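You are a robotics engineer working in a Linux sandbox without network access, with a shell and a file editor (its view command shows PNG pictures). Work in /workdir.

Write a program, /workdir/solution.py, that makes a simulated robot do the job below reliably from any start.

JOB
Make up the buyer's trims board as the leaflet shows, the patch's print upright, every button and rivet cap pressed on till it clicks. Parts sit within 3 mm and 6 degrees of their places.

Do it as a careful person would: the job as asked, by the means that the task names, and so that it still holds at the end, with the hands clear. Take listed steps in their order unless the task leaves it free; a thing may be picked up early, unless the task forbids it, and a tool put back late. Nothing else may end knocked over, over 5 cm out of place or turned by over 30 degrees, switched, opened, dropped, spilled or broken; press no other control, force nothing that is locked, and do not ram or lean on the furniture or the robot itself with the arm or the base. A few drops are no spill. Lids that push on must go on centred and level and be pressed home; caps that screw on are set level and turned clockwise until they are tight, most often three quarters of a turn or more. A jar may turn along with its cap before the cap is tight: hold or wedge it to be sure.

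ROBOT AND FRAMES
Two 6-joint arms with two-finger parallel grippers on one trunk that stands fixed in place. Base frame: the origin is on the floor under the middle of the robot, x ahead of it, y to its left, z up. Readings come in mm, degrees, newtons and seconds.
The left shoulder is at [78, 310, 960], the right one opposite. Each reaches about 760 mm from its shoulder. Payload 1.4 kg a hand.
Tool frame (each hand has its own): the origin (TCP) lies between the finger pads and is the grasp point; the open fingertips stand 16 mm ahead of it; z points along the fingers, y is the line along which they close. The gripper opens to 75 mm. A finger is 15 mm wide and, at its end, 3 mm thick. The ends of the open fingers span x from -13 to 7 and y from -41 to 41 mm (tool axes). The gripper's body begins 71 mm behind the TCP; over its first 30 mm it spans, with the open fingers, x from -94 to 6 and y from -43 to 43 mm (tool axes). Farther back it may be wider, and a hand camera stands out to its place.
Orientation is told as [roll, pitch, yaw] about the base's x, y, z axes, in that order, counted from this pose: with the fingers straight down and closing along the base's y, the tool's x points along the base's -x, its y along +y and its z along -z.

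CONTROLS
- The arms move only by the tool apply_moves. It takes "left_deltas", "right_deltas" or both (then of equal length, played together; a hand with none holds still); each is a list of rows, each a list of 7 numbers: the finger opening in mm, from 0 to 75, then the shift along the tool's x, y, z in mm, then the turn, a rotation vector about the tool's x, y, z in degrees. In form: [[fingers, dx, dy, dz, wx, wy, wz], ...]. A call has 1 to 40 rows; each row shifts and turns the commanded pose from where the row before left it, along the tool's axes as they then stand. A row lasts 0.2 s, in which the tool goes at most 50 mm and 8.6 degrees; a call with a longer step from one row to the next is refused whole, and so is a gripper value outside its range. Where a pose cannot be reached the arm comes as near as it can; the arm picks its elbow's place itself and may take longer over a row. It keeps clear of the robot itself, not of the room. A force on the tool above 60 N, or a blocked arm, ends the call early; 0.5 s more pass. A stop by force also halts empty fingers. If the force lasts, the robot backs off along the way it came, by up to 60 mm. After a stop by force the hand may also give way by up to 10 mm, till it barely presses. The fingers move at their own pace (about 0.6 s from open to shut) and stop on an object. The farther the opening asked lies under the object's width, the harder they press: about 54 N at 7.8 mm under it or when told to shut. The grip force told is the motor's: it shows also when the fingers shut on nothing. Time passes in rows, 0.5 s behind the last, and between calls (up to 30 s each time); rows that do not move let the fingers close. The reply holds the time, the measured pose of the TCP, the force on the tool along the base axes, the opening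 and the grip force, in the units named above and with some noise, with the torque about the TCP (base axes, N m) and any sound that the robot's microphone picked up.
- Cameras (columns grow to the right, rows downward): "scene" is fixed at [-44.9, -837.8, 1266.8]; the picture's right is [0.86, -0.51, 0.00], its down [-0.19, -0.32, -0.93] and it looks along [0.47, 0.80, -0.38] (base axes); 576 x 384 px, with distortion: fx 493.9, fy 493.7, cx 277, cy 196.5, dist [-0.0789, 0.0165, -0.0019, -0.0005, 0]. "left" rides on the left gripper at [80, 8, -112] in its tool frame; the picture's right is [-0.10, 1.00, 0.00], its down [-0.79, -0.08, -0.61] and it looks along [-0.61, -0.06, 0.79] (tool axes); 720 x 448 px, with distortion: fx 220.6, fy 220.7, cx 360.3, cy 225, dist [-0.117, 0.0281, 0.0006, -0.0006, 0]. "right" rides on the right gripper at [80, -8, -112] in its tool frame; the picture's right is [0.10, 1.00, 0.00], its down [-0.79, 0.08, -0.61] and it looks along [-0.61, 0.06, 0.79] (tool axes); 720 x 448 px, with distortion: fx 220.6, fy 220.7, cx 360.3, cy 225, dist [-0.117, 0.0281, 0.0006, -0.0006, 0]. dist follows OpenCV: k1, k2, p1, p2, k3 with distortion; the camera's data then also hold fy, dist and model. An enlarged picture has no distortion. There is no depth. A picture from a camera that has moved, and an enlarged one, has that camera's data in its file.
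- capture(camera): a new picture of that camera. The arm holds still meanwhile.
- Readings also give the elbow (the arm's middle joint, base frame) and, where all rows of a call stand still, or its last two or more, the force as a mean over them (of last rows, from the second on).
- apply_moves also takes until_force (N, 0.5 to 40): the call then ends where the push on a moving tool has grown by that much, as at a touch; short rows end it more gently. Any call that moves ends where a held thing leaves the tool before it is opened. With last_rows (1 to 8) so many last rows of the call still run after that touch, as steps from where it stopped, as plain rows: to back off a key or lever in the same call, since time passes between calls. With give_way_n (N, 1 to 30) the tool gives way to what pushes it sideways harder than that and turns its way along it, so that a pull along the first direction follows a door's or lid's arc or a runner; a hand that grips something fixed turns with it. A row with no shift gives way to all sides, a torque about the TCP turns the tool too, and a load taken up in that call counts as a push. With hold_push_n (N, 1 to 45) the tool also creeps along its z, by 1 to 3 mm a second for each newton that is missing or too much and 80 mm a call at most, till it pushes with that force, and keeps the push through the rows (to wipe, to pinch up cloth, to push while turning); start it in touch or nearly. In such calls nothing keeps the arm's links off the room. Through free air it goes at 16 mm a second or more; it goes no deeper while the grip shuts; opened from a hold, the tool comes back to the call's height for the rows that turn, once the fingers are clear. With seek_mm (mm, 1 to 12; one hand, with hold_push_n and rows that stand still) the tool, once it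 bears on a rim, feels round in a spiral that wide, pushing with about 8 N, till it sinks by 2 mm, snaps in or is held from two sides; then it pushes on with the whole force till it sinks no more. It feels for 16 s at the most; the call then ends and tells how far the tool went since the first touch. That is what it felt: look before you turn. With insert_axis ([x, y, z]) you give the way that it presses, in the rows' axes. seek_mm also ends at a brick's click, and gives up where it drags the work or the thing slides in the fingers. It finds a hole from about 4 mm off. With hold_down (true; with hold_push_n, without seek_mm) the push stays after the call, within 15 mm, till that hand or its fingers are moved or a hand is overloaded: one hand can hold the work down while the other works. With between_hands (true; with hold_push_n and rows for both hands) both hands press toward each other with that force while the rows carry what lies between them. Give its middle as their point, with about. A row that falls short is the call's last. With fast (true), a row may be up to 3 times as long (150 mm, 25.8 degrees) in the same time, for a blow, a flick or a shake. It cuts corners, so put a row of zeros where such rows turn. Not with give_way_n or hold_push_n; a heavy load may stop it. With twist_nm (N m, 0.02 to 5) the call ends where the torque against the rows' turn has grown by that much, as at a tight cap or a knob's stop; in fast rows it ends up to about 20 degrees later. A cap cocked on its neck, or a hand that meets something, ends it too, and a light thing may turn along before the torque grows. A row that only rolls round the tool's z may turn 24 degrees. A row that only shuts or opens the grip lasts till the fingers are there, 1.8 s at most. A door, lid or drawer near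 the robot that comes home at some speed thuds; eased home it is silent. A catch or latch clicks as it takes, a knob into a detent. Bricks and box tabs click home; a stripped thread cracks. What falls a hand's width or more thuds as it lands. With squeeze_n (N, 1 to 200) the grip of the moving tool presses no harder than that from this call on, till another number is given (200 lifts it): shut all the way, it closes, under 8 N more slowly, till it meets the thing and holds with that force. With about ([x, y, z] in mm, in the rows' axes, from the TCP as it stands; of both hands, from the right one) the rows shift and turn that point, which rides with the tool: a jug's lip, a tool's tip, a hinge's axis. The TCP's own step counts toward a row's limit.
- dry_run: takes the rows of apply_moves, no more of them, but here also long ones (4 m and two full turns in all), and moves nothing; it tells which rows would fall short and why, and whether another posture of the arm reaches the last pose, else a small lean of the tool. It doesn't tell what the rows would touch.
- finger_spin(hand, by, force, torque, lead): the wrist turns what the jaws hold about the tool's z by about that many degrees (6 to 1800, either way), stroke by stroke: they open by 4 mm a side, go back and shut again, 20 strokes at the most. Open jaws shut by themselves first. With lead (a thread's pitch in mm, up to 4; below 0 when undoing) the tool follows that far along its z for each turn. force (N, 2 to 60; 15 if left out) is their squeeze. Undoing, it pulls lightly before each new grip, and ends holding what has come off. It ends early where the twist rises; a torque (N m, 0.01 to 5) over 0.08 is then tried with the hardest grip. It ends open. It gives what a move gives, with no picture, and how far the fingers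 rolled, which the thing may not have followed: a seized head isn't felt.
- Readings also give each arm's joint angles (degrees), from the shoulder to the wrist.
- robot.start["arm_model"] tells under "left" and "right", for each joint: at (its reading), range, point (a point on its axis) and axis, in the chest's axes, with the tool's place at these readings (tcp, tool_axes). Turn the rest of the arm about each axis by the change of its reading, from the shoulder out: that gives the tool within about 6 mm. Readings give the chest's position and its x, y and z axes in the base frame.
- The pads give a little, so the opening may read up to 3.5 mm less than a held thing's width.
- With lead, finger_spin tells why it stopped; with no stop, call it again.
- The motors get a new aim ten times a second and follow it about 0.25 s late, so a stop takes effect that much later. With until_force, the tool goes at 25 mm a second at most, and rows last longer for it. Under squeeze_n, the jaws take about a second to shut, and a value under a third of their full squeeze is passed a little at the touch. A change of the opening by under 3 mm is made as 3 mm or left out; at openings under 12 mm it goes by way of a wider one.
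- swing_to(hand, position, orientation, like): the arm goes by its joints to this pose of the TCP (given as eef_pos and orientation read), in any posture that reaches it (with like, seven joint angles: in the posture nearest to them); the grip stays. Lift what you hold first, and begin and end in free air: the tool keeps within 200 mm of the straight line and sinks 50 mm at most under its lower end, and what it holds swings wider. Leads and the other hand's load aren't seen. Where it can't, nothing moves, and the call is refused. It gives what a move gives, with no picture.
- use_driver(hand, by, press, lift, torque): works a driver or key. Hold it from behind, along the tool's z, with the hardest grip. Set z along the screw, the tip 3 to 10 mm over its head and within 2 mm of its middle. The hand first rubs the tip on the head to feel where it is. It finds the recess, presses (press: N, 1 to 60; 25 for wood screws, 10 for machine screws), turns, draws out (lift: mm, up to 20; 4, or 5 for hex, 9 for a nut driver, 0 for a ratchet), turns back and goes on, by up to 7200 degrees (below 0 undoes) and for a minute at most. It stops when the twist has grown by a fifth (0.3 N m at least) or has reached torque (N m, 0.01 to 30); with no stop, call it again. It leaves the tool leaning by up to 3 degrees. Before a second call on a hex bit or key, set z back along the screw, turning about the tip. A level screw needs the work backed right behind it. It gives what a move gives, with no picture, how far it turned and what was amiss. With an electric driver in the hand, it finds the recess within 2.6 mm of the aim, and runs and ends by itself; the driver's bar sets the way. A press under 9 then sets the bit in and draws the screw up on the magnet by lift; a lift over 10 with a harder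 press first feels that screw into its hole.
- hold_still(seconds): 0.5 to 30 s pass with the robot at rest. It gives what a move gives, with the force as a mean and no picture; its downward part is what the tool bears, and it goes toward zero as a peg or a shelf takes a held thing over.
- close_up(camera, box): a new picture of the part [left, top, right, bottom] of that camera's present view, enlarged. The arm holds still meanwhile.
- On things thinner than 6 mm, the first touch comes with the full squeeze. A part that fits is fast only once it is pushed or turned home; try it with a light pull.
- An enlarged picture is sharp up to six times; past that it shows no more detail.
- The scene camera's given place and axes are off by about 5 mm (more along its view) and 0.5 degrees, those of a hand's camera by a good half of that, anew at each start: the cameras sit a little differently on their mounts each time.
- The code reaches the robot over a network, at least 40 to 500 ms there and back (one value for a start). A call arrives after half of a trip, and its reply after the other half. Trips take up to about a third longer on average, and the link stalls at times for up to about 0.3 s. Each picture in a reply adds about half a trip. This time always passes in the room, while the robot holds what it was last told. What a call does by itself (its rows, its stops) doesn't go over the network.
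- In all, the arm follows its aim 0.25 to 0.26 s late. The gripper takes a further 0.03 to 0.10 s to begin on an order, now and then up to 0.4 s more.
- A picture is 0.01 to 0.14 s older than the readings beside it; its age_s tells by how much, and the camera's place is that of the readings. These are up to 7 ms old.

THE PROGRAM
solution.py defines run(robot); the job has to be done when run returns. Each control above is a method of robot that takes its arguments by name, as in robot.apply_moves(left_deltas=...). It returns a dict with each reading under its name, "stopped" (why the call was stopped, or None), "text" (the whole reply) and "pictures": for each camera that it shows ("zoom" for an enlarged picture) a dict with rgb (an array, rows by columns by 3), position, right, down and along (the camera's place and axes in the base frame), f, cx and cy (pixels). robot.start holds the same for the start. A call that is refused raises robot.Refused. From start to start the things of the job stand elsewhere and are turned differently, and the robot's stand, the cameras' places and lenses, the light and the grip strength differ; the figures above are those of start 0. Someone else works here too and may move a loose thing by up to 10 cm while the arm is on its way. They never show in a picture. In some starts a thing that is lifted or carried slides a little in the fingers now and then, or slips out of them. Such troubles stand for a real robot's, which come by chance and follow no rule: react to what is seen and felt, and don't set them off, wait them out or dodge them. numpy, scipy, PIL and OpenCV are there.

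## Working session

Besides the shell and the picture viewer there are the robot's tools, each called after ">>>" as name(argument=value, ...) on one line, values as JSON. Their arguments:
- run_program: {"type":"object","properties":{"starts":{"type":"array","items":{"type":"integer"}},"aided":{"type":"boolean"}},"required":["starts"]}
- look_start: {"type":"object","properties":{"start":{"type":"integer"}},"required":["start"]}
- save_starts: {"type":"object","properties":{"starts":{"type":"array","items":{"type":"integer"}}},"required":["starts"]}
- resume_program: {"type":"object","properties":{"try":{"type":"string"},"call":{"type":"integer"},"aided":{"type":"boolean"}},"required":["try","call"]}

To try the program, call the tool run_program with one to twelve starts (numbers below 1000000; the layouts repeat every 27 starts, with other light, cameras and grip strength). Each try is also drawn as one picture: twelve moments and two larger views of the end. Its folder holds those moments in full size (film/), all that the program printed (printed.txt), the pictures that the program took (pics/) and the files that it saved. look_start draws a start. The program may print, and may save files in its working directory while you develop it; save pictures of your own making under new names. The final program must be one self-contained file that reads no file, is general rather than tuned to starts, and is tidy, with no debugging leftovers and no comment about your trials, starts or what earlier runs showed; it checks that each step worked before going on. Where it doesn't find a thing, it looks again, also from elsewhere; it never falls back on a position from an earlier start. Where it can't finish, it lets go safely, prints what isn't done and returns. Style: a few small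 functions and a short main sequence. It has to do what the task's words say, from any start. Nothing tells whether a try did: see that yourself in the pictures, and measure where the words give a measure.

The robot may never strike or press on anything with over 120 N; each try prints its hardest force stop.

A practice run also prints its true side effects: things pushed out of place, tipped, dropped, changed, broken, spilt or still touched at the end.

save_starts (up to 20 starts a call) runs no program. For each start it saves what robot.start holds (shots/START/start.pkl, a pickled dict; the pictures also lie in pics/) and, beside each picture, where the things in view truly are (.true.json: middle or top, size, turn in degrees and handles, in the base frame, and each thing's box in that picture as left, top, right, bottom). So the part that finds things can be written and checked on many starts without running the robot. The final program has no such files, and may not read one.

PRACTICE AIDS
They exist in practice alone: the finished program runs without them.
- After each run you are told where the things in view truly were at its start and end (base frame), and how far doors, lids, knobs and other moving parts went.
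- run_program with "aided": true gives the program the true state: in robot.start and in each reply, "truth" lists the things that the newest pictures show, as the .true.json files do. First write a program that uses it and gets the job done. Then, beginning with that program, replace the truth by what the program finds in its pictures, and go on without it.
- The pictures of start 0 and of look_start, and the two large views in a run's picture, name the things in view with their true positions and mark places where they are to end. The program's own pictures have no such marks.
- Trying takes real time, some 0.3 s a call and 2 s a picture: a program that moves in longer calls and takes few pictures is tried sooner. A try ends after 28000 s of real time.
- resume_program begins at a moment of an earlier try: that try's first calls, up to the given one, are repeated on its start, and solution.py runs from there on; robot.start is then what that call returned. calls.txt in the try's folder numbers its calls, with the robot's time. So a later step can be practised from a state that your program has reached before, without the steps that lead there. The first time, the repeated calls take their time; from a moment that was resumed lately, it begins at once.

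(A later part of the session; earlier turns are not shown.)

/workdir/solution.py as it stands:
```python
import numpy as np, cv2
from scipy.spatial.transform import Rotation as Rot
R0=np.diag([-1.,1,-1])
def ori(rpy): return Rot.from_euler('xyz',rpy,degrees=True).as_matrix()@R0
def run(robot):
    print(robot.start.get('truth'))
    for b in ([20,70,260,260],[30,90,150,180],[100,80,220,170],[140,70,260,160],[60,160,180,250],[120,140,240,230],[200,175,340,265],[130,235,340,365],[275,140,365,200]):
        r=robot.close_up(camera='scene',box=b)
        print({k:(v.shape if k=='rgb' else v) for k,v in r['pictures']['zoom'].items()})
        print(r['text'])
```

```bash
cd /workdir; ls -R runs/004_start4; cat runs/004_start4/calls.txt; head -c 2500 runs/004_start4/printed.txt
cat > mont.py <<'E'
import sys,cv2,numpy as np
def mont(files,cols,out,scale=1):
    ims=[cv2.imread(f) if isinstance(f,str) else f for f in files]
    if scale!=1: ims=[cv2.resize(i,None,fx=scale,fy=scale,interpolation=cv2.INTER_CUBIC if scale>1 else cv2.INTER_AREA) for i in ims]
    h=max(i.shape[0] for i in ims);w=max(i.shape[1] for i in ims)
    rows=(len(ims)+cols-1)//cols
    o=np.zeros((rows*h,cols*w,3),np.uint8)
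    for k,i in enumerate(ims):
        o[k//cols*h:k//cols*h+i.shape[0],k%cols*w:k%cols*w+i.shape[1]]=i
    cv2.imwrite(out,o)
if __name__=='__main__':
    mont(sys.argv[3:],int(sys.argv[1]),'/tmp/a.png',float(sys.argv[2]))
E
python3 mont.py 3 1 runs/004_start4/pics/*zoom*.png
```

```text
runs/004_start4:
calls.txt
film
film.png
pics
printed.txt
solution.py

runs/004_start4/film:
00_0s.png
01_0s.png
02_0s.png
03_0s.png
04_0s.png
05_0s.png
06_1s.png
07_1s.png
08_1s.png
09_1s.png
10_1s.png
11_1s.png

runs/004_start4/pics:
000_left.json
000_left.png
000_right.json
000_right.png
000_scene.json
000_scene.png
001_zoom.json
001_zoom.png
002_zoom.json
002_zoom.png
003_zoom.json
003_zoom.png
004_zoom.json
004_zoom.png
005_zoom.json
005_zoom.png
006_zoom.json
006_zoom.png
007_zoom.json
007_zoom.png
008_zoom.json
008_zoom.png
009_zoom.json
009_zoom.png
1 0.1 s close_up
2 0.2 s close_up
3 0.4 s close_up
4 0.5 s close_up
5 0.7 s close_up
6 0.8 s close_up
7 1.0 s close_up
8 1.1 s close_up
9 1.2 s close_up
[{'name': 'trims board', 'centre': [438.0, 222.0, 762.0], 'size': [256.0, 190.0, 38.0], 'yaw': -87.0, 'tilt': 0, 'foot_top_z': [743.0, 781.0]}, {'name': 'button fly sample', 'centre': [367.0, 599.0, 762.0], 'size': [40.0, 150.0, 4.0], 'yaw': -110.0, 'tilt': 0, 'foot_top_z': [760.0, 764.0]}, {'name': 'zip sample', 'centre': [345.0, 538.0, 764.0], 'size': [28.0, 150.0, 8.0], 'yaw': -110.0, 'tilt': 0, 'foot_top_z': [760.0, 768.0]}, {'name': 'waistband patch', 'centre': [365.0, 441.0, 762.0], 'size': [75.0, 50.0, 4.0], 'yaw': -110.0, 'tilt': 0, 'foot_top_z': [760.0, 764.0]}, {'name': 'pocket sample', 'centre': [280.0, 473.0, 762.0], 'size': [56.0, 69.0, 4.0], 'yaw': -110.0, 'tilt': 0, 'foot_top_z': [760.0, 764.0]}, {'name': 'sample spool', 'centre': [473.0, 22.0, 770.0], 'size': [27.0,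 27.0, 36.0], 'yaw': -72.0, 'tilt': 0, 'foot_top_z': [752.0, 788.0]}, {'name': 'sample spool', 'centre': [520.0, -120.0, 770.0], 'size': [27.0, 27.0, 36.0], 'yaw': -72.0, 'tilt': 0, 'foot_top_z': [752.0, 788.0]}, {'name': 'fly button', 'centre': [400.0, -107.0, 766.0], 'size': [19.0, 19.0, 11.0], 'yaw': -72.0, 'tilt': 0, 'foot_top_z': [760.0, 771.0]}, {'name': 'fly button', 'centre': [369.0, -12.0, 766.0], 'size': [19.0, 19.0, 11.0], 'yaw': -72.0, 'tilt': 0, 'foot_top_z': [760.0, 771.0]}, {'name': 'fly button', 'centre': [415.0, -154.0, 766.0], 'size': [19.0, 19.0, 11.0], 'yaw': -72.0, 'tilt': 0, 'foot_top_z': [760.0, 771.0]}, {'name': 'fly button', 'centre': [384.0, -59.0, 766.0], 'size': [19.0, 19.0, 11.0], 'yaw': -72.0, 'tilt': 0, 'foot_top_z': [760.0, 771.0]}, {'name': 'rivet cap', 'centre': [421.0, 5.0, 765.0], 'size': [12.0, 12.0, 8.0], 'yaw': -72.0, 'tilt': 0, 'foot_top_z': [760.0, 769.0]}, {'name': 'rivet cap', 'centre': [436.0, -42.0, 765.0], 'size': [12.0, 12.0, 8.0], 'yaw': -72.0, 'tilt': 0, 'foot_top_z': [760.0, 769.0]}, {'name': 'rivet cap', 'centre': [452.0, -90.0, 765.0], 'size': [12.0, 12.0, 8.0], 'yaw': -72.0, 'tilt': 0, 'foot_top_z': [760.0, 769.0]}, {'name': 'rivet cap', 'centre': [468.0, -137.0, 765.0], 'size': [12.0, 12.0, 8.0], 'yaw': -72.0, 'tilt': 0, 'foot_top_z': [760.0, 769.0]}, {'name': 'rivet cap', 'centre': [489.0, -25.0, 765.0], 'size': [12.0, 12.0, 8.0], 'yaw': -72.0, 'tilt': 0, 'foot_top_z': [760.0, 769.0]}]
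{'position': array([-5.0000e-01,  1.0246e+03,  1.1486e+03]), 'right': array([-0.8818, -0.4717,  0.    ]), 'down': array([-0.1758,  0.3286, -0.928 ]), 'along': array([ 0.4377, -0.8182, -0.3726]), 'f': 917.0, 'cx': 564.5, 'cy': 255.1, 'age_s': 0.
```

View /tmp/a.png

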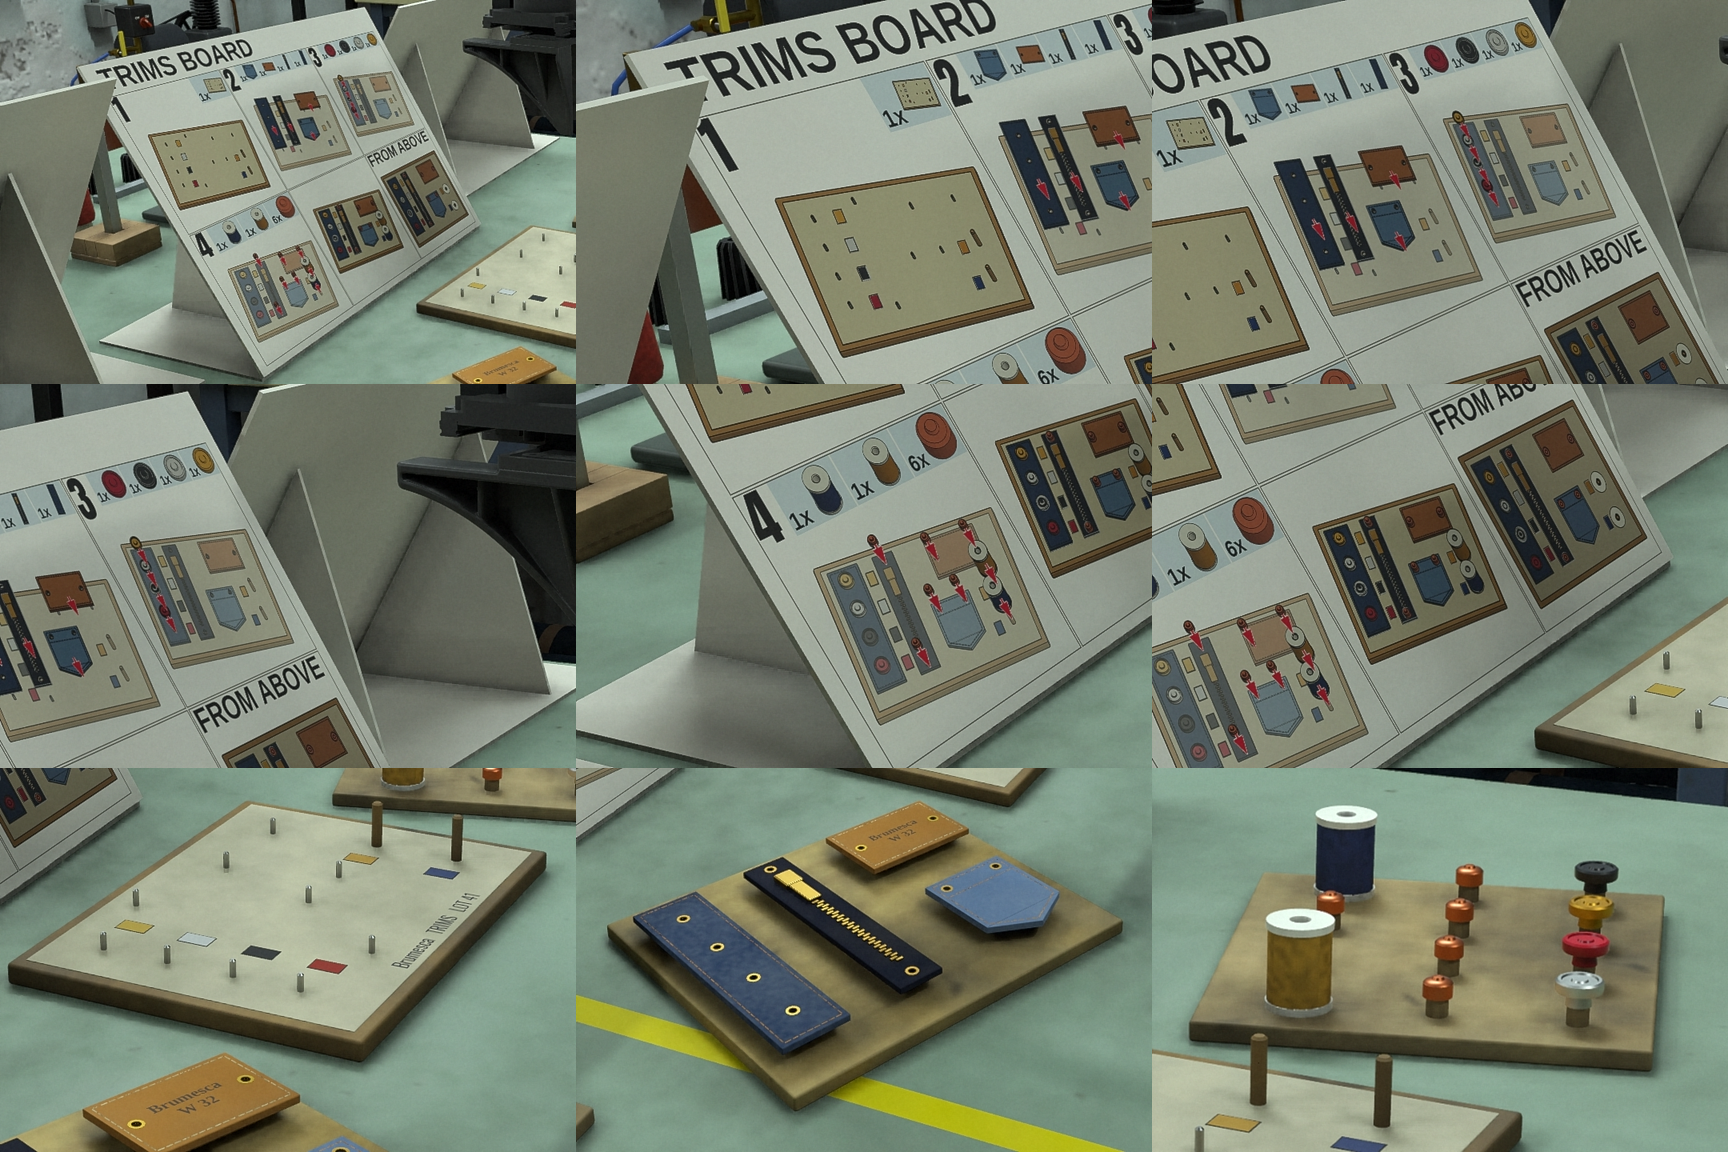

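```bash
cd /workdir; cat > lib0.py <<'E'
import numpy as np, cv2, time, pickle
from scipy.spatial.transform import Rotation as Rot
np.set_printoptions(precision=2,suppress=True,linewidth=200)
R0=np.diag([-1.,1,-1])
def ori(rpy): return Rot.from_euler('xyz',rpy,degrees=True).as_matrix()@R0
class Arm:
    def __init__(s,robot,side):
        s.robot=robot;s.side=side;s.take(robot.start);s.cp=s.p.copy();s.cR=s.R.copy();s.g=75
    def take(s,r):
        s.r=r;s.p=np.array(r[s.side+'_eef_pos'],float);s.rpy=np.array(r[s.side+'_orientation']);s.R=ori(s.rpy);s.f=np.array(r[s.side+'_contact_force']);s.w=r[s.side+'_grip_width'];s.q=np.array(r[s.side+'_joint angles'])
    def rows(s,p,R,step=40,hold=0):
        d=np.asarray(p,float)-s.cp; rv=Rot.from_matrix(s.cR.T@R).as_rotvec()
        n=max(1,int(np.ceil(max(np.linalg.norm(d)/step,np.degrees(np.linalg.norm(rv))/8))))
        rows=[];Rk=s.cR
        for k in range(n):
            rows.append([s.g,*(Rk.T@d/n),*np.degrees(rv/n)]);Rk=Rk@Rot.from_rotvec(rv/n).as_matrix()
        return [[float(x) for x in r] for r in rows+[[s.g,0,0,0,0,0,0]]*hold]
    def go(s,p,R=None,step=40,hold=0,**kw):
        if R is None:R=s.cR
        t=time.time()
        r=s.robot.apply_moves(**{s.side+'_deltas':s.rows(p,R,step,hold)},**kw)
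        s.cp=np.array(p,float);s.cR=R;s.take(r)
        print(s.side,'cmd',s.cp,'got',s.p,'err',s.p-s.cp,'rot',np.degrees(Rot.from_matrix(s.R@R.T).as_rotvec()),'f',s.f,'w',s.w,r['stopped'],list(r['pictures']),'t',r['time_s'],round(time.time()-t,1))
        return r
    def zoom(s,box):
        t=time.time();r=s.robot.close_up(camera=s.side,box=[int(b) for b in box]);print('zoom',round(time.time()-t,1));return r['pictures']['zoom']
E
cat > main0.py <<'E'
def run(robot):
    L=Arm(robot,'left');Rr=Arm(robot,'right')
    r=L.go([400,130,900],ori([0,0,0]));print(r['text'])
    L.go(L.cp)
    for d in [1,1,1,1,1,1,-1,-1,-1,-1,-1,-1,-1,-1]: L.go(L.cp+[d,0,0])
    for d in [1,1,1,1,1,1,-1,-1,-1,-1,-1,-1,-1,-1]: L.go(L.cp+[0,d,0])
    for d in [1,1,1,1,1,1,-1,-1,-1,-1,-1,-1,-1,-1]: L.go(L.cp+[0,0,d])
    L.go([400,130,900],ori([0,35,0]))
    r=robot.capture(camera='left');print(r['text'])
    L.zoom([180,112,540,336])
E
cat lib0.py main0.py > solution.py
```

```text
(no output)
```

>>> run_program(starts=[0])

```text
start 0: the program ran to its end; ended at 39 s after 47 calls; force stops 0; side effects: none; picture: runs/005_start0/film.png
truly, at the start (base frame, mm): trims board middle [541.0, 96.0, 761.0], turned -95.0 degrees; button fly sample middle [490.0, 488.0, 761.0], turned -70.0 degrees; zip sample middle [512.0, 427.0, 763.0], turned -70.0 degrees; waistband patch middle [590.0, 366.0, 761.0], turned -70.0 degrees; pocket sample middle [504.0, 335.0, 761.0], turned -70.0 degrees; sample spool middle [526.0, -124.0, 769.0], turned -101.0 degrees; sample spool middle [498.0, -272.0, 769.0], turned -101.0 degrees; fly button middle [399.0, -203.0, 764.0], turned -101.0 degrees; fly button middle [418.0, -104.0, 764.0], turned -101.0 degrees; fly button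 middle [390.0, -252.0, 764.0], turned -101.0 degrees; fly button middle [408.0, -154.0, 764.0], turned -101.0 degrees; rivet cap middle [472.0, -114.0, 763.0], turned -101.0 degrees; rivet cap middle [463.0, -164.0, 763.0], turned -101.0 degrees; rivet cap middle [453.0, -213.0, 763.0], turned -101.0 degrees; rivet cap middle [444.0, -262.0, 763.0], turned -101.0 degrees; rivet cap middle [517.0, -174.0, 763.0], turned -101.0 degrees
truly, at the end (base frame, mm): trims board middle [541.0, 96.0, 761.0], turned -95.0 degrees; button fly sample middle [490.0, 488.0, 761.0], turned -70.0 degrees; zip sample middle [512.0, 427.0, 763.0], turned -70.0 degrees; waistband patch middle [590.0, 366.0, 761.0], turned -70.0 degrees; pocket sample middle [504.0, 335.0, 761.0], turned -70.0 degrees; sample spool middle [526.0, -124.0, 769.0], turned -101.0 degrees; sample spool middle [498.0, -272.0, 769.0], turned -101.0 degrees; fly button middle [399.0, -203.0, 764.0], turned -101.0 degrees; fly button middle [418.0, -104.0, 764.0], turned -101.0 degrees; fly button middle [390.0, -252.0, 764.0], turned -101.0 degrees; fly button middle [408.0, -154.0, 764.0], turned -101.0 degrees; rivet cap middle [472.0, -114.0, 763.0], turned -101.0 degrees; rivet cap middle [463.0, -164.0, 763.0], turned -101.0 degrees; rivet cap middle [453.0, -213.0, 763.0], turned -101.0 degrees; rivet cap middle [444.0, -262.0, 763.0], turned -101.0 degrees; rivet cap middle [517.0, -174.0, 763.0], turned -101.0 degrees
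 f [-0.4  0.2 -0.8] w 74.9 None [] t 23.4 0.5
left cmd [398. 130. 900.] got [396.3 132.7 896.1] err [-1.7  2.7 -3.9] rot [ 0.3  0.8 -0.1] f [ 0.4 -0.2  0.3] w 74.9 None [] t 24.2 0.4
left cmd [398. 129. 900.] got [395.8 131.9 896.4] err [-2.2  2.9 -3.6] rot [ 0.2  0.8 -0. ] f [-0.9  1.5 -1.1] w 74.9 None [] t 25.0 0.4
left cmd [398. 128. 900.] got [396.6 130.8 897.1] err [-1.4  2.8 -2.9] rot [ 0.2  0.6 -0. ] f [-1.   1.8 -1.3] w 74.9 None [] t 25.8 0.4
left cmd [398. 128. 901.] got [396.6 130.2 897.7] err [-1.4  2.2 -3.3] rot [ 0.1  0.5 -0. ] f [-0.9  0.9 -1.7] w 74.9 None [] t 26.6 0.4
left cmd [398. 128. 902.] got [396.3 130.  898. ] err [-1.7  2.  -4. ] rot [ 0.2  0.6 -0. ] f [-1.4  1.8 -1.6] w 74.9 None [] t 27.4 0.4
left cmd [398. 128. 903.] got [396.3 130.  898. ] err [-1.7  2.  -5. ] rot [ 0.2  0.6 -0. ] f [-1.1  0.6 -1.2] w 74.9 None [] t 28.2 0.4
left cmd [398. 128. 904.] got [396.3 130.2 899.2] err [-1.7  2.2 -4.8] rot [ 0.2  0.6 -0. ] f [-1.9  1.4 -2.7] w 74.9 None [] t 29.0 0.5
left cmd [398. 128. 905.] got [396.8 130.1 899.8] err [-1.2  2.1 -5.2] rot [ 0.2  0.6 -0. ] f [-0.8  0.5 -1.2] w 74.9 None [] t 29.8 0.4
left cmd [398. 128. 906.] got [398.1 129.5 903.2] err [ 0.1  1.5 -2.8] rot [ 0.1  0.3 -0. ] f [ 2.6 -0.9 -0.8] w 74.9 None [] t 30.8 0.4
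left cmd [398. 128. 905.] got [398.  129.3 903.1] err [ 0.   1.3 -1.9] rot [ 0.1  0.3 -0. ] f [-0.4  0.4 -1.2] w 74.9 None [] t 31.6 0.4
left cmd [398. 128. 904.] got [398.1 129.3 903. ] err [ 0.1  1.3 -1. ] rot [ 0.1  0.3 -0. ] f [ 1.2 -0.3  0.2] w 74.9 None [] t 32.5 0.3
left cmd [398. 128. 903.] got [398.1 129.3 903. ] err [0.1 1.3 0. ] rot [0.  0.3 0. ] f [ 1.4 -0.3  0.9] w 74.9 None [] t 33.3 0.4
left cmd [398. 128. 902.] got [398.1 129.2 902. ] err [0.1 1.2 0. ] rot [0.  0.3 0. ] f [ 2.5 -0.7  0.1] w 74.9 None [] t 34.1 0.6
left cmd [398. 128. 901.] got [397.8 129.4 900.9] err [-0.2  1.4 -0.1] rot [0.  0.3 0. ] f [ 3.2 -1.2  1.3] w 74.9 None [] t 34.9 0.4
left cmd [398. 128. 900.] got [398.7 128.9 900.6] err [0.7 0.9 0.6] rot [0.  0.1 0. ] f [ 2.4 -0.2  0.6] w 74.9 None [] t 35.7 0.4
left cmd [398. 128. 899.] got [398.3 129.2 899.7] err [0.3 1.2 0.7] rot [0.  0.1 0. ] f [ 2.9 -0.2  0.7] w 74.9 None [] t 36.5 0.4
left cmd [398. 128. 898.] got [398.3 129.2 899.7] err [0.3 1.2 1.7] rot [0.  0.1 0. ] f [ 2.7 -0.3  1.1] w 74.9 None [] t 37.4 0.4
left cmd [400. 130. 900.] got [397.5 128.9 901. ] err [-2.5 -1.1  1. ] rot [  0.16 -21.    -0.18] f [-6.1  1.4 -1. ] w 74.9 None [] t 38.6 0.6
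taken
zoom 0.5
```

```bash
cd /workdir; d=$(ls -d runs/*|tail -1); cat $d/printed.txt; ls $d/pics | head -20
```

```text
left cmd [400. 130. 900.] got [398.9 131.9 901.8] err [-1.1  1.9  1.8] rot [-0.2 -0.3 -0.1] f [-6.1  3.1 -1.6] w 74.9 None [] t 2.4 1.1
time_s: 2.4
left_eef_pos: [398.9, 131.9, 901.8]
left_orientation: [-0.2, -0.3, -0.1]
left_contact_force: [-6.1, 3.1, -1.6]
left_ft_torque: [0.01, -0.06, -0.05]
left_grip_width: 74.9
left_grip_force: 0.1
left_joint angles: [23.7, 33.9, 0.0, 78.2, 67.5, 89.9, 23.6]
left_elbow: [213.1, 233.1, 1179.0]
right_eef_pos: [305.7, -543.9, 959.4]
right_orientation: [-0.9, 0.0, -0.1]
right_contact_force: [-0.9, 0.2, 0.2]
right_ft_torque: [0.0, -0.01, 0.02]
right_grip_width: 74.9
right_grip_force: 0.0
right_joint angles: [-39.8, 23.3, 0.0, 81.1, 75.1, 90.7, -39.7]
right_elbow: [156.0, -380.0, 1201.9]
left joints allow a turn about the tool's z of: [150.0, -90.0]
chest position: [0.1, -0.1, 959.9]
chest axes: [[1.0, 0.0, 0.0], [0.0, 1.0, 0.0], [0.0, 0.0, 1.0]]
left cmd [400. 130. 900.] got [399.6 131.2 901.6] err [-0.4  1.2  1.6] rot [-0.3 -0.4 -0.1] f [-4.2  1.7 -1.1] w 74.9 None [] t 3.2 0.4
left cmd [401. 130. 900.] got [400.7 130.7 901.6] err [-0.3  0.7  1.6] rot [-0.3 -0.4 -0.1] f [-3.4  1.3 -1.1] w 74.9 None [] t 4.0 0.4
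left cmd [402. 130. 900.] got [401.5 130.8 901.8] err [-0.5  0.8  1.8] rot [-0.3 -0.5 -0.1] f [-4.2  0.8 -0.8] w 74.9 None [] t 4.8 0.4
left cmd [403. 130. 900.] got [402.3 130.7 901.5] err [-0.7  0.7  1.5] rot [-0.3 -0.4 -0.1] f [-5.4  2.3 -1.2] w 74.9 None [] t 5.6 0.4
left cmd [404. 130. 900.] got [403.6 129.8 902.6] err [-0.4 -0.2  2.6] rot [-0.3 -0.5 -0.1] f [-3.8  1.4 -1.1] w 74.9 None [] t 6.4 0.6
left cmd [405. 130. 900.] got [404.7 130.1 902.5] err [-0.3  0.1  2.5] rot [-0.3 -0.5 -0. ] f [-3.   1.   0.1] w 74.9 None [] t 7.2 0.4
left cmd [406. 130. 900.] got [405.4 130.  902.5] err [-0.6  0.   2.5] rot [-0.3 -0.5 -0. ] f [-4.1  0.8 -0.2] w 74.9 None [] t 8.0 0.4
left cmd [405. 130. 900.] got [405.3 129.7 902.5] err [ 0.3 -0.3  2.5] rot [-0.3 -0.5 -0. ] f [-3.2  1.6 -1.6] w 74.9 None [] t 8.8 0.4
left cmd [404. 130. 900.] got [405.3 129.6 902.5] err [ 1.3 -0.4  2.5] rot [-0.3 -0.5 -0. ] f [-1.1  0.7  0.6] w 74.9 None [] t 9.7 0.4
left cmd [403. 130. 900.] got [405.  129.3 902.8] err [ 2.  -0.7  2.8] rot [-0.3 -0.5 -0.1] f [ 1.1 -0.1  0.1] w 74.9 None [] t 10.4 0.4
left cmd [402. 130. 900.] got [404.8 129.1 902.7] err [ 2.8 -0.9  2.7] rot [-0.3 -0.5 -0.1] f [ 1.6 -1.1  1.4] w 74.9 None [] t 11.2 0.4
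left cmd [401. 130. 900.] got [403.1 129.6 901.4] err [ 2.1 -0.4  1.4] rot [-0.2 -0.2 -0.1] f [ 5.1 -1.6  1.3] w 74.9 None [] t 12.1 0.6
left cmd [400. 130. 900.] got [402.3 130.1 900.5] err [2.3 0.1 0.5] rot [-0.1  0.  -0.1] f [ 2.2 -0.9  0.6] w 74.9 None [] t 12.9 0.4
left cmd [399. 130. 900.] got [400.3 130.8 898.7] err [ 1.3  0.8 -1.3] rot [ 0.1  0.4 -0.1] f [ 4.2 -0.8  1.1] w 74.9 None [] t 13.7 0.4
left cmd [398. 130. 900.] got [398.7 131.5 896.6] err [ 0.7  1.5 -3.4] rot [ 0.2  0.7 -0.1] f [ 4.  -0.6  0.1] w 74.9 None [] t 14.5 0.4
left cmd [398. 131. 900.] got [398.7 131.5 896.6] err [ 0.7  0.5 -3.4] rot [ 0.2  0.7 -0.1] f [ 3.1 -1.6  0.9] w 74.9 None [] t 15.3 0.4
left cmd [398. 132. 900.] got [398.  131.9 896.1] err [ 0.  -0.1 -3.9] rot [ 0.2  0.7 -0. ] f [ 3.3 -0.9  0.6] w 74.9 None [] t 16.1 0.4
left cmd [398. 133. 900.] got [398.5 132.4 896. ] err [ 0.5 -0.6 -4. ] rot [ 0.2  0.7 -0. ] f [ 4.8 -1.4  0.2] w 74.9 None [] t 16.9 0.4
left cmd [398. 134. 900.] got [397.3 133.4 896.6] err [-0.7 -0.6 -3.4] rot [0.2 0.7 0.1] f [ 3.8 -1.6 -0.1] w 74.9 None [] t 17.7 0.6
left cmd [398. 135. 900.] got [397.2 134.  896.7] err [-0.8 -1.  -3.3] rot [0.2 0.7 0.1] f [ 3.1 -2.3 -0.2] w 74.9 None [] t 18.5 0.4
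left cmd [398. 136. 900.] got [397.3 134.3 897. ] err [-0.7 -1.7 -3. ] rot [0.2 0.7 0.1] f [ 3.2 -3.6 -0.1] w 74.9 None [] t 19.4 0.4
left cmd [398. 135. 900.] got [396.6 134.  896.2] err [-1.4 -1.  -3.8] rot [0.3 0.8 0.1] f [ 1.1 -1.3  0. ] w 74.9 None [] t 20.2 0.4
left cmd [398. 134. 900.] got [396.4 133.7 896.3] err [-1.6 -0.3 -3.7] rot [0.2 0.8 0.1] f [ 2.9 -2.1  0.3] w 74.9 None [] t 21.0 0.4
left cmd [398. 133. 900.] got [396.4 133.2 896.1] err [-1.6  0.2 -3.9] rot [ 0.3  0.8 -0. ] f [ 0.7 -0.8  0. ] w 74.9 None [] t 21.8 0.4
left cmd [398. 132. 900.] got [396.4 133.1 896.1] err [-1.6  1.1 -3.9] rot [ 0.3  0.8 -0. ] f [ 1.7 -0.2 -0.1] w 74.9 None [] t 22.6 0.4
left cmd [398. 131. 900.] got [396.3 132.8 896.1] err [-1.7  1.8 -3.9] rot [ 0.3  0.8 -0.1] f [-0.4  0.2 -0.8] w 74.9 None [] t 23.4 0.5
left cmd [398. 130. 900.] got [396.3 132.7 896.1] err [-1.7  2.7 -3.9] rot [ 0.3  0.8 -0.1] f [ 0.4 -0.2  0.3] w 74.9 None [] t 24.2 0.4
left cmd [398. 129. 900.] got [395.8 131.9 896.4] err [-2.2  2.9 -3.6] rot [ 0.2  0.8 -0. ] f [-0.9  1.5 -1.1] w 74.9 None [] t 25.0 0.4
left cmd [398. 128. 900.] got [396.6 130.8 897.1] err [-1.4  2.8 -2.9] rot [ 0.2  0.6 -0. ] f [-1.   1.8 -1.3] w 74.9 None [] t 25.8 0.4
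left cmd [398. 128. 901.] got [396.6 130.2 897.7] err [-1.4  2.2 -3.3] rot [ 0.1  0.5 -0. ] f [-0.9  0.9 -1.7] w 74.9 None [] t 26.6 0.4
left cmd [398. 128. 902.] got [396.3 130.  898. ] err [-1.7  2.  -4. ] rot [ 0.2  0.6 -0. ] f [-1.4  1.8 -1.6] w 74.9 None [] t 27.4 0.4
left cmd [398. 128. 903.] got [396.3 130.  898. ] err [-1.7  2.  -5. ] rot [ 0.2  0.6 -0. ] f [-1.1  0.6 -1.2] w 74.9 None [] t 28.2 0.4
left cmd [398. 128. 904.] got [396.3 130.2 899.2] err [-1.7  2.2 -4.8] rot [ 0.2  0.6 -0. ] f [-1.9  1.4 -2.7] w 74.9 None [] t 29.0 0.5
left cmd [398. 128. 905.] got [396.8 130.1 899.8] err [-1.2  2.1 -5.2] rot [ 0.2  0.6 -0. ] f [-0.8  0.5 -1.2] w 74.9 None [] t 29.8 0.4
left cmd [398. 128. 906.] got [398.1 129.5 903.2] err [ 0.1  1.5 -2.8] rot [ 0.1  0.3 -0. ] f [ 2.6 -0.9 -0.8] w 74.9 None [] t 30.8 0.4
left cmd [398. 128. 905.] got [398.  129.3 903.1] err [ 0.   1.3 -1.9] rot [ 0.1  0.3 -0. ] f [-0.4  0.4 -1.2] w 74.9 None [] t 31.6 0.4
left cmd [398. 128. 904.] got [398.1 129.3 903. ] err [ 0.1  1.3 -1. ] rot [ 0.1  0.3 -0. ] f [ 1.2 -0.3  0.2] w 74.9 None [] t 32.5 0.3
left cmd [398. 128. 903.] got [398.1 129.3 903. ] err [0.1 1.3 0. ] rot [0.  0.3 0. ] f [ 1.4 -0.3  0.9] w 74.9 None [] t 33.3 0.4
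left cmd [398. 128. 902.] got [398.1 129.2 902. ] err [0.1 1.2 0. ] rot [0.  0.3 0. ] f [ 2.5 -0.7  0.1] w 74.9 None [] t 34.1 0.6
left cmd [398. 128. 901.] got [397.8 129.4 900.9] err [-0.2  1.4 -0.1] rot [0.  0.3 0. ] f [ 3.2 -1.2  1.3] w 74.9 None [] t 34.9 0.4
left cmd [398. 128. 900.] got [398.7 128.9 900.6] err [0.7 0.9 0.6] rot [0.  0.1 0. ] f [ 2.4 -0.2  0.6] w 74.9 None [] t 35.7 0.4
left cmd [398. 128. 899.] got [398.3 129.2 899.7] err [0.3 1.2 0.7] rot [0.  0.1 0. ] f [ 2.9 -0.2  0.7] w 74.9 None [] t 36.5 0.4
left cmd [398. 128. 898.] got [398.3 129.2 899.7] err [0.3 1.2 1.7] rot [0.  0.1 0. ] f [ 2.7 -0.3  1.1] w 74.9 None [] t 37.4 0.4
left cmd [400. 130. 900.] got [397.5 128.9 901. ] err [-2.5 -1.1  1. ] rot [  0.16 -21.    -0.18] f [-6.1  1.4 -1. ] w 74.9 None [] t 38.6 0.6
taken
zoom 0.5
000_left.json
000_left.png
000_right.json
000_right.png
000_scene.json
000_scene.png
053_left.json
053_left.png
054_zoom.json
054_zoom.png
```

```bash
cd /workdir; python3 mont.py 2 1.2 runs/005_start0/pics/053_left.png runs/005_start0/pics/054_zoom.png; cat runs/005_start0/pics/054_zoom.json
```

```text
{"position": [346.7, 136.8, 1028.5], "right": [0.0976, 0.995, -0.0182], "down": [0.9118, -0.082, 0.4024], "along": [0.3989, -0.0558, -0.9152], "f": 398.1, "cx": 359.7, "cy": 227.5, "age_s": 0.017}
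```

View /tmp/a.png

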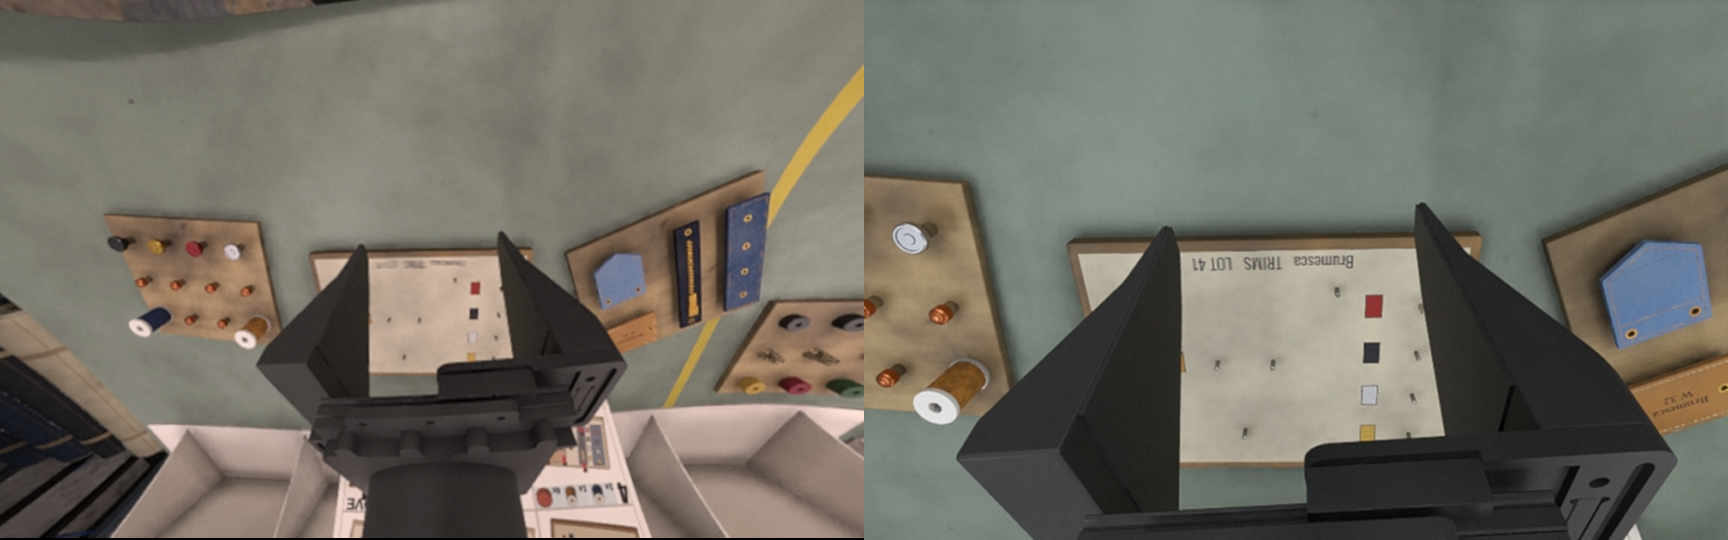

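View /workdir/runs/005_start0/film.png

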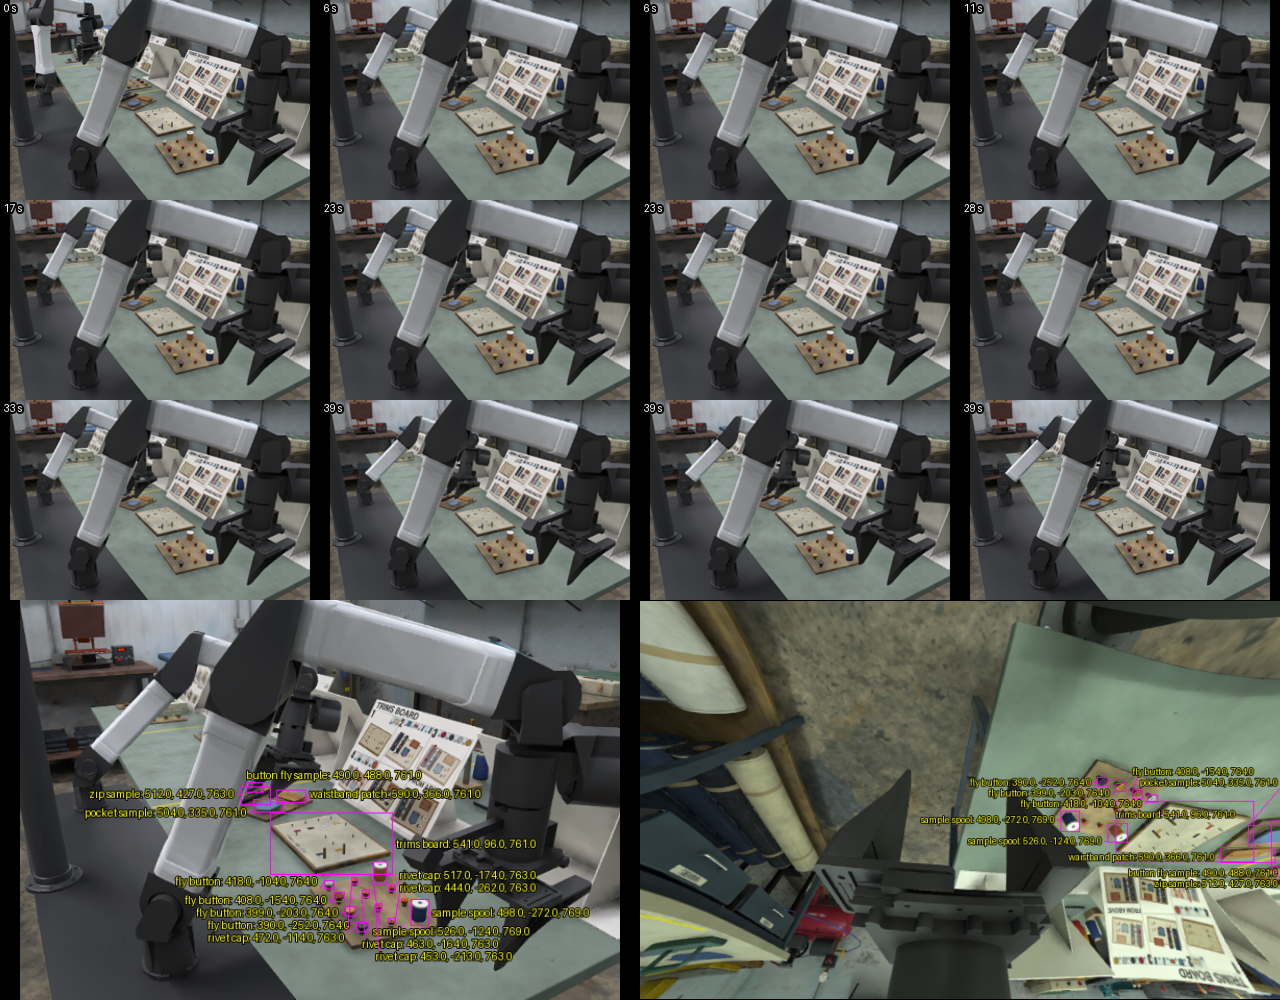

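```bash
cd /workdir; cat >> lib0.py <<'E'
def campose(a):
    sg=1 if a.side=='left' else -1
    s=a.robot.start;p=s['pictures'][a.side]
    R=ori(s[a.side+'_orientation']);t=np.array(s[a.side+'_eef_pos'])
    Rc=np.array([p['right'],p['down'],p['along']]).T
    return a.p+a.R@R.T@(p['position']-t), a.R@R.T@Rc,p
def zoomat(a,P,mag):
    c,Rc,p=campose(a)
    X=Rc.T@(np.array(P,float)-c)
    uv=cv2.projectPoints(X[None],np.zeros(3),np.zeros(3),np.array([[p['f'],0,p['cx']],[0,p['fy'],p['cy']],[0,0,1]]),p['dist'])[0].ravel()
    w,h=360/mag,224/mag
    u=np.clip(uv[0],w,720-w);v=np.clip(uv[1],h,448-h)
    return a.zoom([u-w,v-h,u+w,v+h])
E
cat > main0.py <<'E'
def run(robot):
    L=Arm(robot,'left');Rr=Arm(robot,'right')
    B=[541,96,753]
    for p,y in (([520,96,940],0),([540,30,880],0),([540,160,880],0),([520,120,880],-50),([520,60,880],40)):
        L.go(p,ori([0,0,y]),hold=2)
        zoomat(L,B,2)
    L.go([520,96,900],ori([0,0,0]),hold=2)
    for dx in (-50,50):
        for dy in (-80,0,80): zoomat(L,np.add(B,[dx,dy,0]),5)
    L.go([450,96,1000],ori([0,-40,0]),hold=2)
    robot.capture(camera='left')
    L.go([520,400,950],ori([0,0,20]),hold=2)
    zoomat(L,[520,410,761],2)
    for P in ([490,488,761],[512,427,763],[590,366,761],[504,335,761]):
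        L.go(np.add(P,[40,14,70]),ori([0,0,20]),hold=2)
        zoomat(L,P,2.5)
    L.go([400,400,950],ori([0,0,0]))
    Rr.go([450,-190,920],ori([0,0,0]),hold=2)
    zoomat(Rr,[455,-190,761],2.2)
    for P in ([418,-104,764],[390,-252,764],[463,-164,763],[526,-124,769]):
        Rr.go(np.add(P,[0,0,70]),ori([0,0,0]),hold=2)
        zoomat(Rr,P,6)
    Rr.g=0
    Rr.go([450,-190,920],ori([0,0,0]),hold=5)
    Rr.zoom([300,160,420,236])
    Rr.zoom([180,112,540,336])
E
cat lib0.py main0.py > solution.py
```

```text
(no output)
```

>>> run_program(starts=[0])

```text
start 0: the program ran to its end; ended at 41 s after 43 calls; force stops 0; side effects: none; picture: runs/006_start0/film.png
truly, at the start (base frame, mm): trims board middle [541.0, 96.0, 761.0], turned -95.0 degrees; button fly sample middle [490.0, 488.0, 761.0], turned -70.0 degrees; zip sample middle [512.0, 427.0, 763.0], turned -70.0 degrees; waistband patch middle [590.0, 366.0, 761.0], turned -70.0 degrees; pocket sample middle [504.0, 335.0, 761.0], turned -70.0 degrees; sample spool middle [526.0, -124.0, 769.0], turned -101.0 degrees; sample spool middle [498.0, -272.0, 769.0], turned -101.0 degrees; fly button middle [399.0, -203.0, 764.0], turned -101.0 degrees; fly button middle [418.0, -104.0, 764.0], turned -101.0 degrees; fly button middle [390.0, -252.0, 764.0], turned -101.0 degrees; fly button middle [408.0, -154.0, 764.0], turned -101.0 degrees; rivet cap middle [472.0, -114.0, 763.0], turned -101.0 degrees; rivet cap middle [463.0, -164.0, 763.0], turned -101.0 degrees; rivet cap middle [453.0, -213.0, 763.0], turned -101.0 degrees; rivet cap middle [444.0, -262.0, 763.0], turned -101.0 degrees; rivet cap middle [517.0, -174.0, 763.0], turned -101.0 degrees
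truly, at the end (base frame, mm): trims board middle [541.0, 96.0, 761.0], turned -95.0 degrees; button fly sample middle [490.0, 488.0, 761.0], turned -70.0 degrees; zip sample middle [512.0, 427.0, 763.0], turned -70.0 degrees; waistband patch middle [590.0, 366.0, 761.0], turned -70.0 degrees; pocket sample middle [504.0, 335.0, 761.0], turned -70.0 degrees; sample spool middle [526.0, -124.0, 769.0], turned -101.0 degrees; sample spool middle [498.0, -272.0, 769.0], turned -101.0 degrees; fly button middle [399.0, -203.0, 764.0], turned -101.0 degrees; fly button middle [418.0, -104.0, 764.0], turned -101.0 degrees; fly button middle [390.0, -252.0, 764.0], turned -101.0 degrees; fly button middle [408.0, -154.0, 764.0], turned -101.0 degrees; rivet cap middle [472.0, -114.0, 763.0], turned -101.0 degrees; rivet cap middle [463.0, -164.0, 763.0], turned -101.0 degrees; rivet cap middle [453.0, -213.0, 763.0], turned -101.0 degrees; rivet cap middle [444.0, -262.0, 763.0], turned -101.0 degrees; rivet cap middle [517.0, -174.0, 763.0], turned -101.0 degrees
w 74.9 None [] t 6.3 1.0
zoom 0.6
left cmd [520. 120. 880.] got [458.6 207.5 890.3] err [-61.4  87.5  10.3] rot [0.33 0.54 0.6 ] f [3.7 0.1 0. ] w 74.9 None [] t 8.9 1.1
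zoom 0.5
left cmd [520.  60. 880.] got [458.5 147.  890.3] err [-61.5  87.   10.3] rot [ 0.19  0.55 -0.6 ] f [ 4.7 -1.3  0.1] w 74.9 None [] t 12.5 1.5
zoom 0.6
left cmd [520.  96. 900.] got [457.7 182.  916. ] err [-62.3  86.   16. ] rot [ 0.  -0.6  0.2] f [-5.1  0.3 -1.9] w 74.9 None [] t 14.7 1.0
zoom 0.5
zoom 0.4
zoom 0.4
zoom 0.4
zoom 0.4
zoom 0.4
left cmd [ 450.   96. 1000.] got [ 389.3  182.2 1012.6] err [-60.7  86.2  12.6] rot [ 0.   0.3 -0.1] f [3.7 0.  1.3] w 74.9 None [] t 17.7 0.9
left cmd [520. 400. 950.] got [451.2 458.6 971.6] err [-68.8  58.6  21.6] rot [ 0.69 -4.1  -1.52] f [-6.  -2.5 -3.5] w 74.9 None [] t 20.1 1.0
zoom 0.5
left cmd [530. 502. 831.] got [473.1 564.7 858.8] err [-56.9  62.7  27.8] rot [ 1.41 -4.06 -1.6 ] f [-3.  -2.2  1.3] w 74.9 None [] t 22.1 0.9
zoom 0.6
left cmd [552. 441. 833.] got [485.4 499.9 839.8] err [-66.6  58.9   6.8] rot [-0.43 -1.52 -2.01] f [ 0.   0.5 -2.2] w 74.9 None [] t 23.6 0.7
zoom 0.6
left cmd [630. 380. 831.] got [518.1 486.2 866. ] err [-111.9  106.2   35. ] rot [ 1.37 -5.77 -1.73] f [-2.4 -1.7  0.5] w 74.9 None [] t 24.6 0.4
zoom 0.4
left cmd [544. 349. 831.] got [430.2 451.4 846.3] err [-113.8  102.4   15.3] rot [ 0.43 -3.66 -1.72] f [3.9 0.7 1.4] w 74.9 None [] t 26.5 0.8
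zoom 0.4
left cmd [400. 400. 950.] got [281.9 509.8 957.5] err [-118.1  109.8    7.5] rot [ 1.36 -3.92 -1.25] f [2.  1.9 0. ] w 74.9 None [] t 28.2 0.7
right cmd [ 450. -190.  920.] got [ 450.1 -190.3  923.8] err [ 0.1 -0.3  3.8] rot [ 0.2 -0.2  0.1] f [-5.4 -2.1 -0.3] w 74.9 None [] t 31.2 1.3
zoom 0.6
right cmd [ 418. -104.  834.] got [ 419.  -102.3  839.3] err [1.  1.7 5.3] rot [ 0.5 -0.2  0.1] f [-2.6 -2.   1.1] w 74.9 None [] t 33.2 0.8
zoom 0.4
right cmd [ 390. -252.  834.] got [ 391.3 -249.6  831.8] err [ 1.3  2.4 -2.2] rot [ 0.   0.9 -0.2] f [ 2.8  0.8 -0.6] w 74.9 None [] t 35.2 0.8
zoom 0.4
right cmd [ 463. -164.  833.] got [ 462.6 -163.2  836.4] err [-0.4  0.8  3.4] rot [ 0.3 -0.3  0.1] f [-4.6 -2.2 -0.8] w 74.9 None [] t 37.0 0.7
zoom 0.6
right cmd [ 526. -124.  839.] got [ 513.5 -134.4  841.7] err [-12.5 -10.4   2.7] rot [ 0.5 -0.7  0. ] f [-4.2 -2.4  0.4] w 74.9 None [] t 38.5 0.6
zoom 0.4
right cmd [ 450. -190.  920.] got [ 434.5 -196.9  914.2] err [-15.5  -6.9  -5.8] rot [ 0.1  0.3 -0.3] f [3.9 1.5 0.7] w 0.0 None [] t 41.0 1.0
zoom 0.5
zoom 0.4
```

```bash
cd /workdir; d=$(ls -d runs/*|tail -1); ls $d/pics/*.png | xargs -n1 basename | tr '\n' ' '; python3 mont.py 3 0.9 $(ls $d/pics/*zoom.png | head -12)
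```

```text
000_left.png 000_right.png 000_scene.png 002_zoom.png 004_zoom.png 007_zoom.png 009_zoom.png 012_zoom.png 014_zoom.png 015_zoom.png 016_zoom.png 017_zoom.png 018_zoom.png 019_zoom.png 022_left.png 024_zoom.png 026_zoom.png 029_zoom.png 031_zoom.png 033_zoom.png 037_zoom.png 039_zoom.png 041_zoom.png 044_zoom.png 046_zoom.png 048_zoom.png 049_zoom.png 
```

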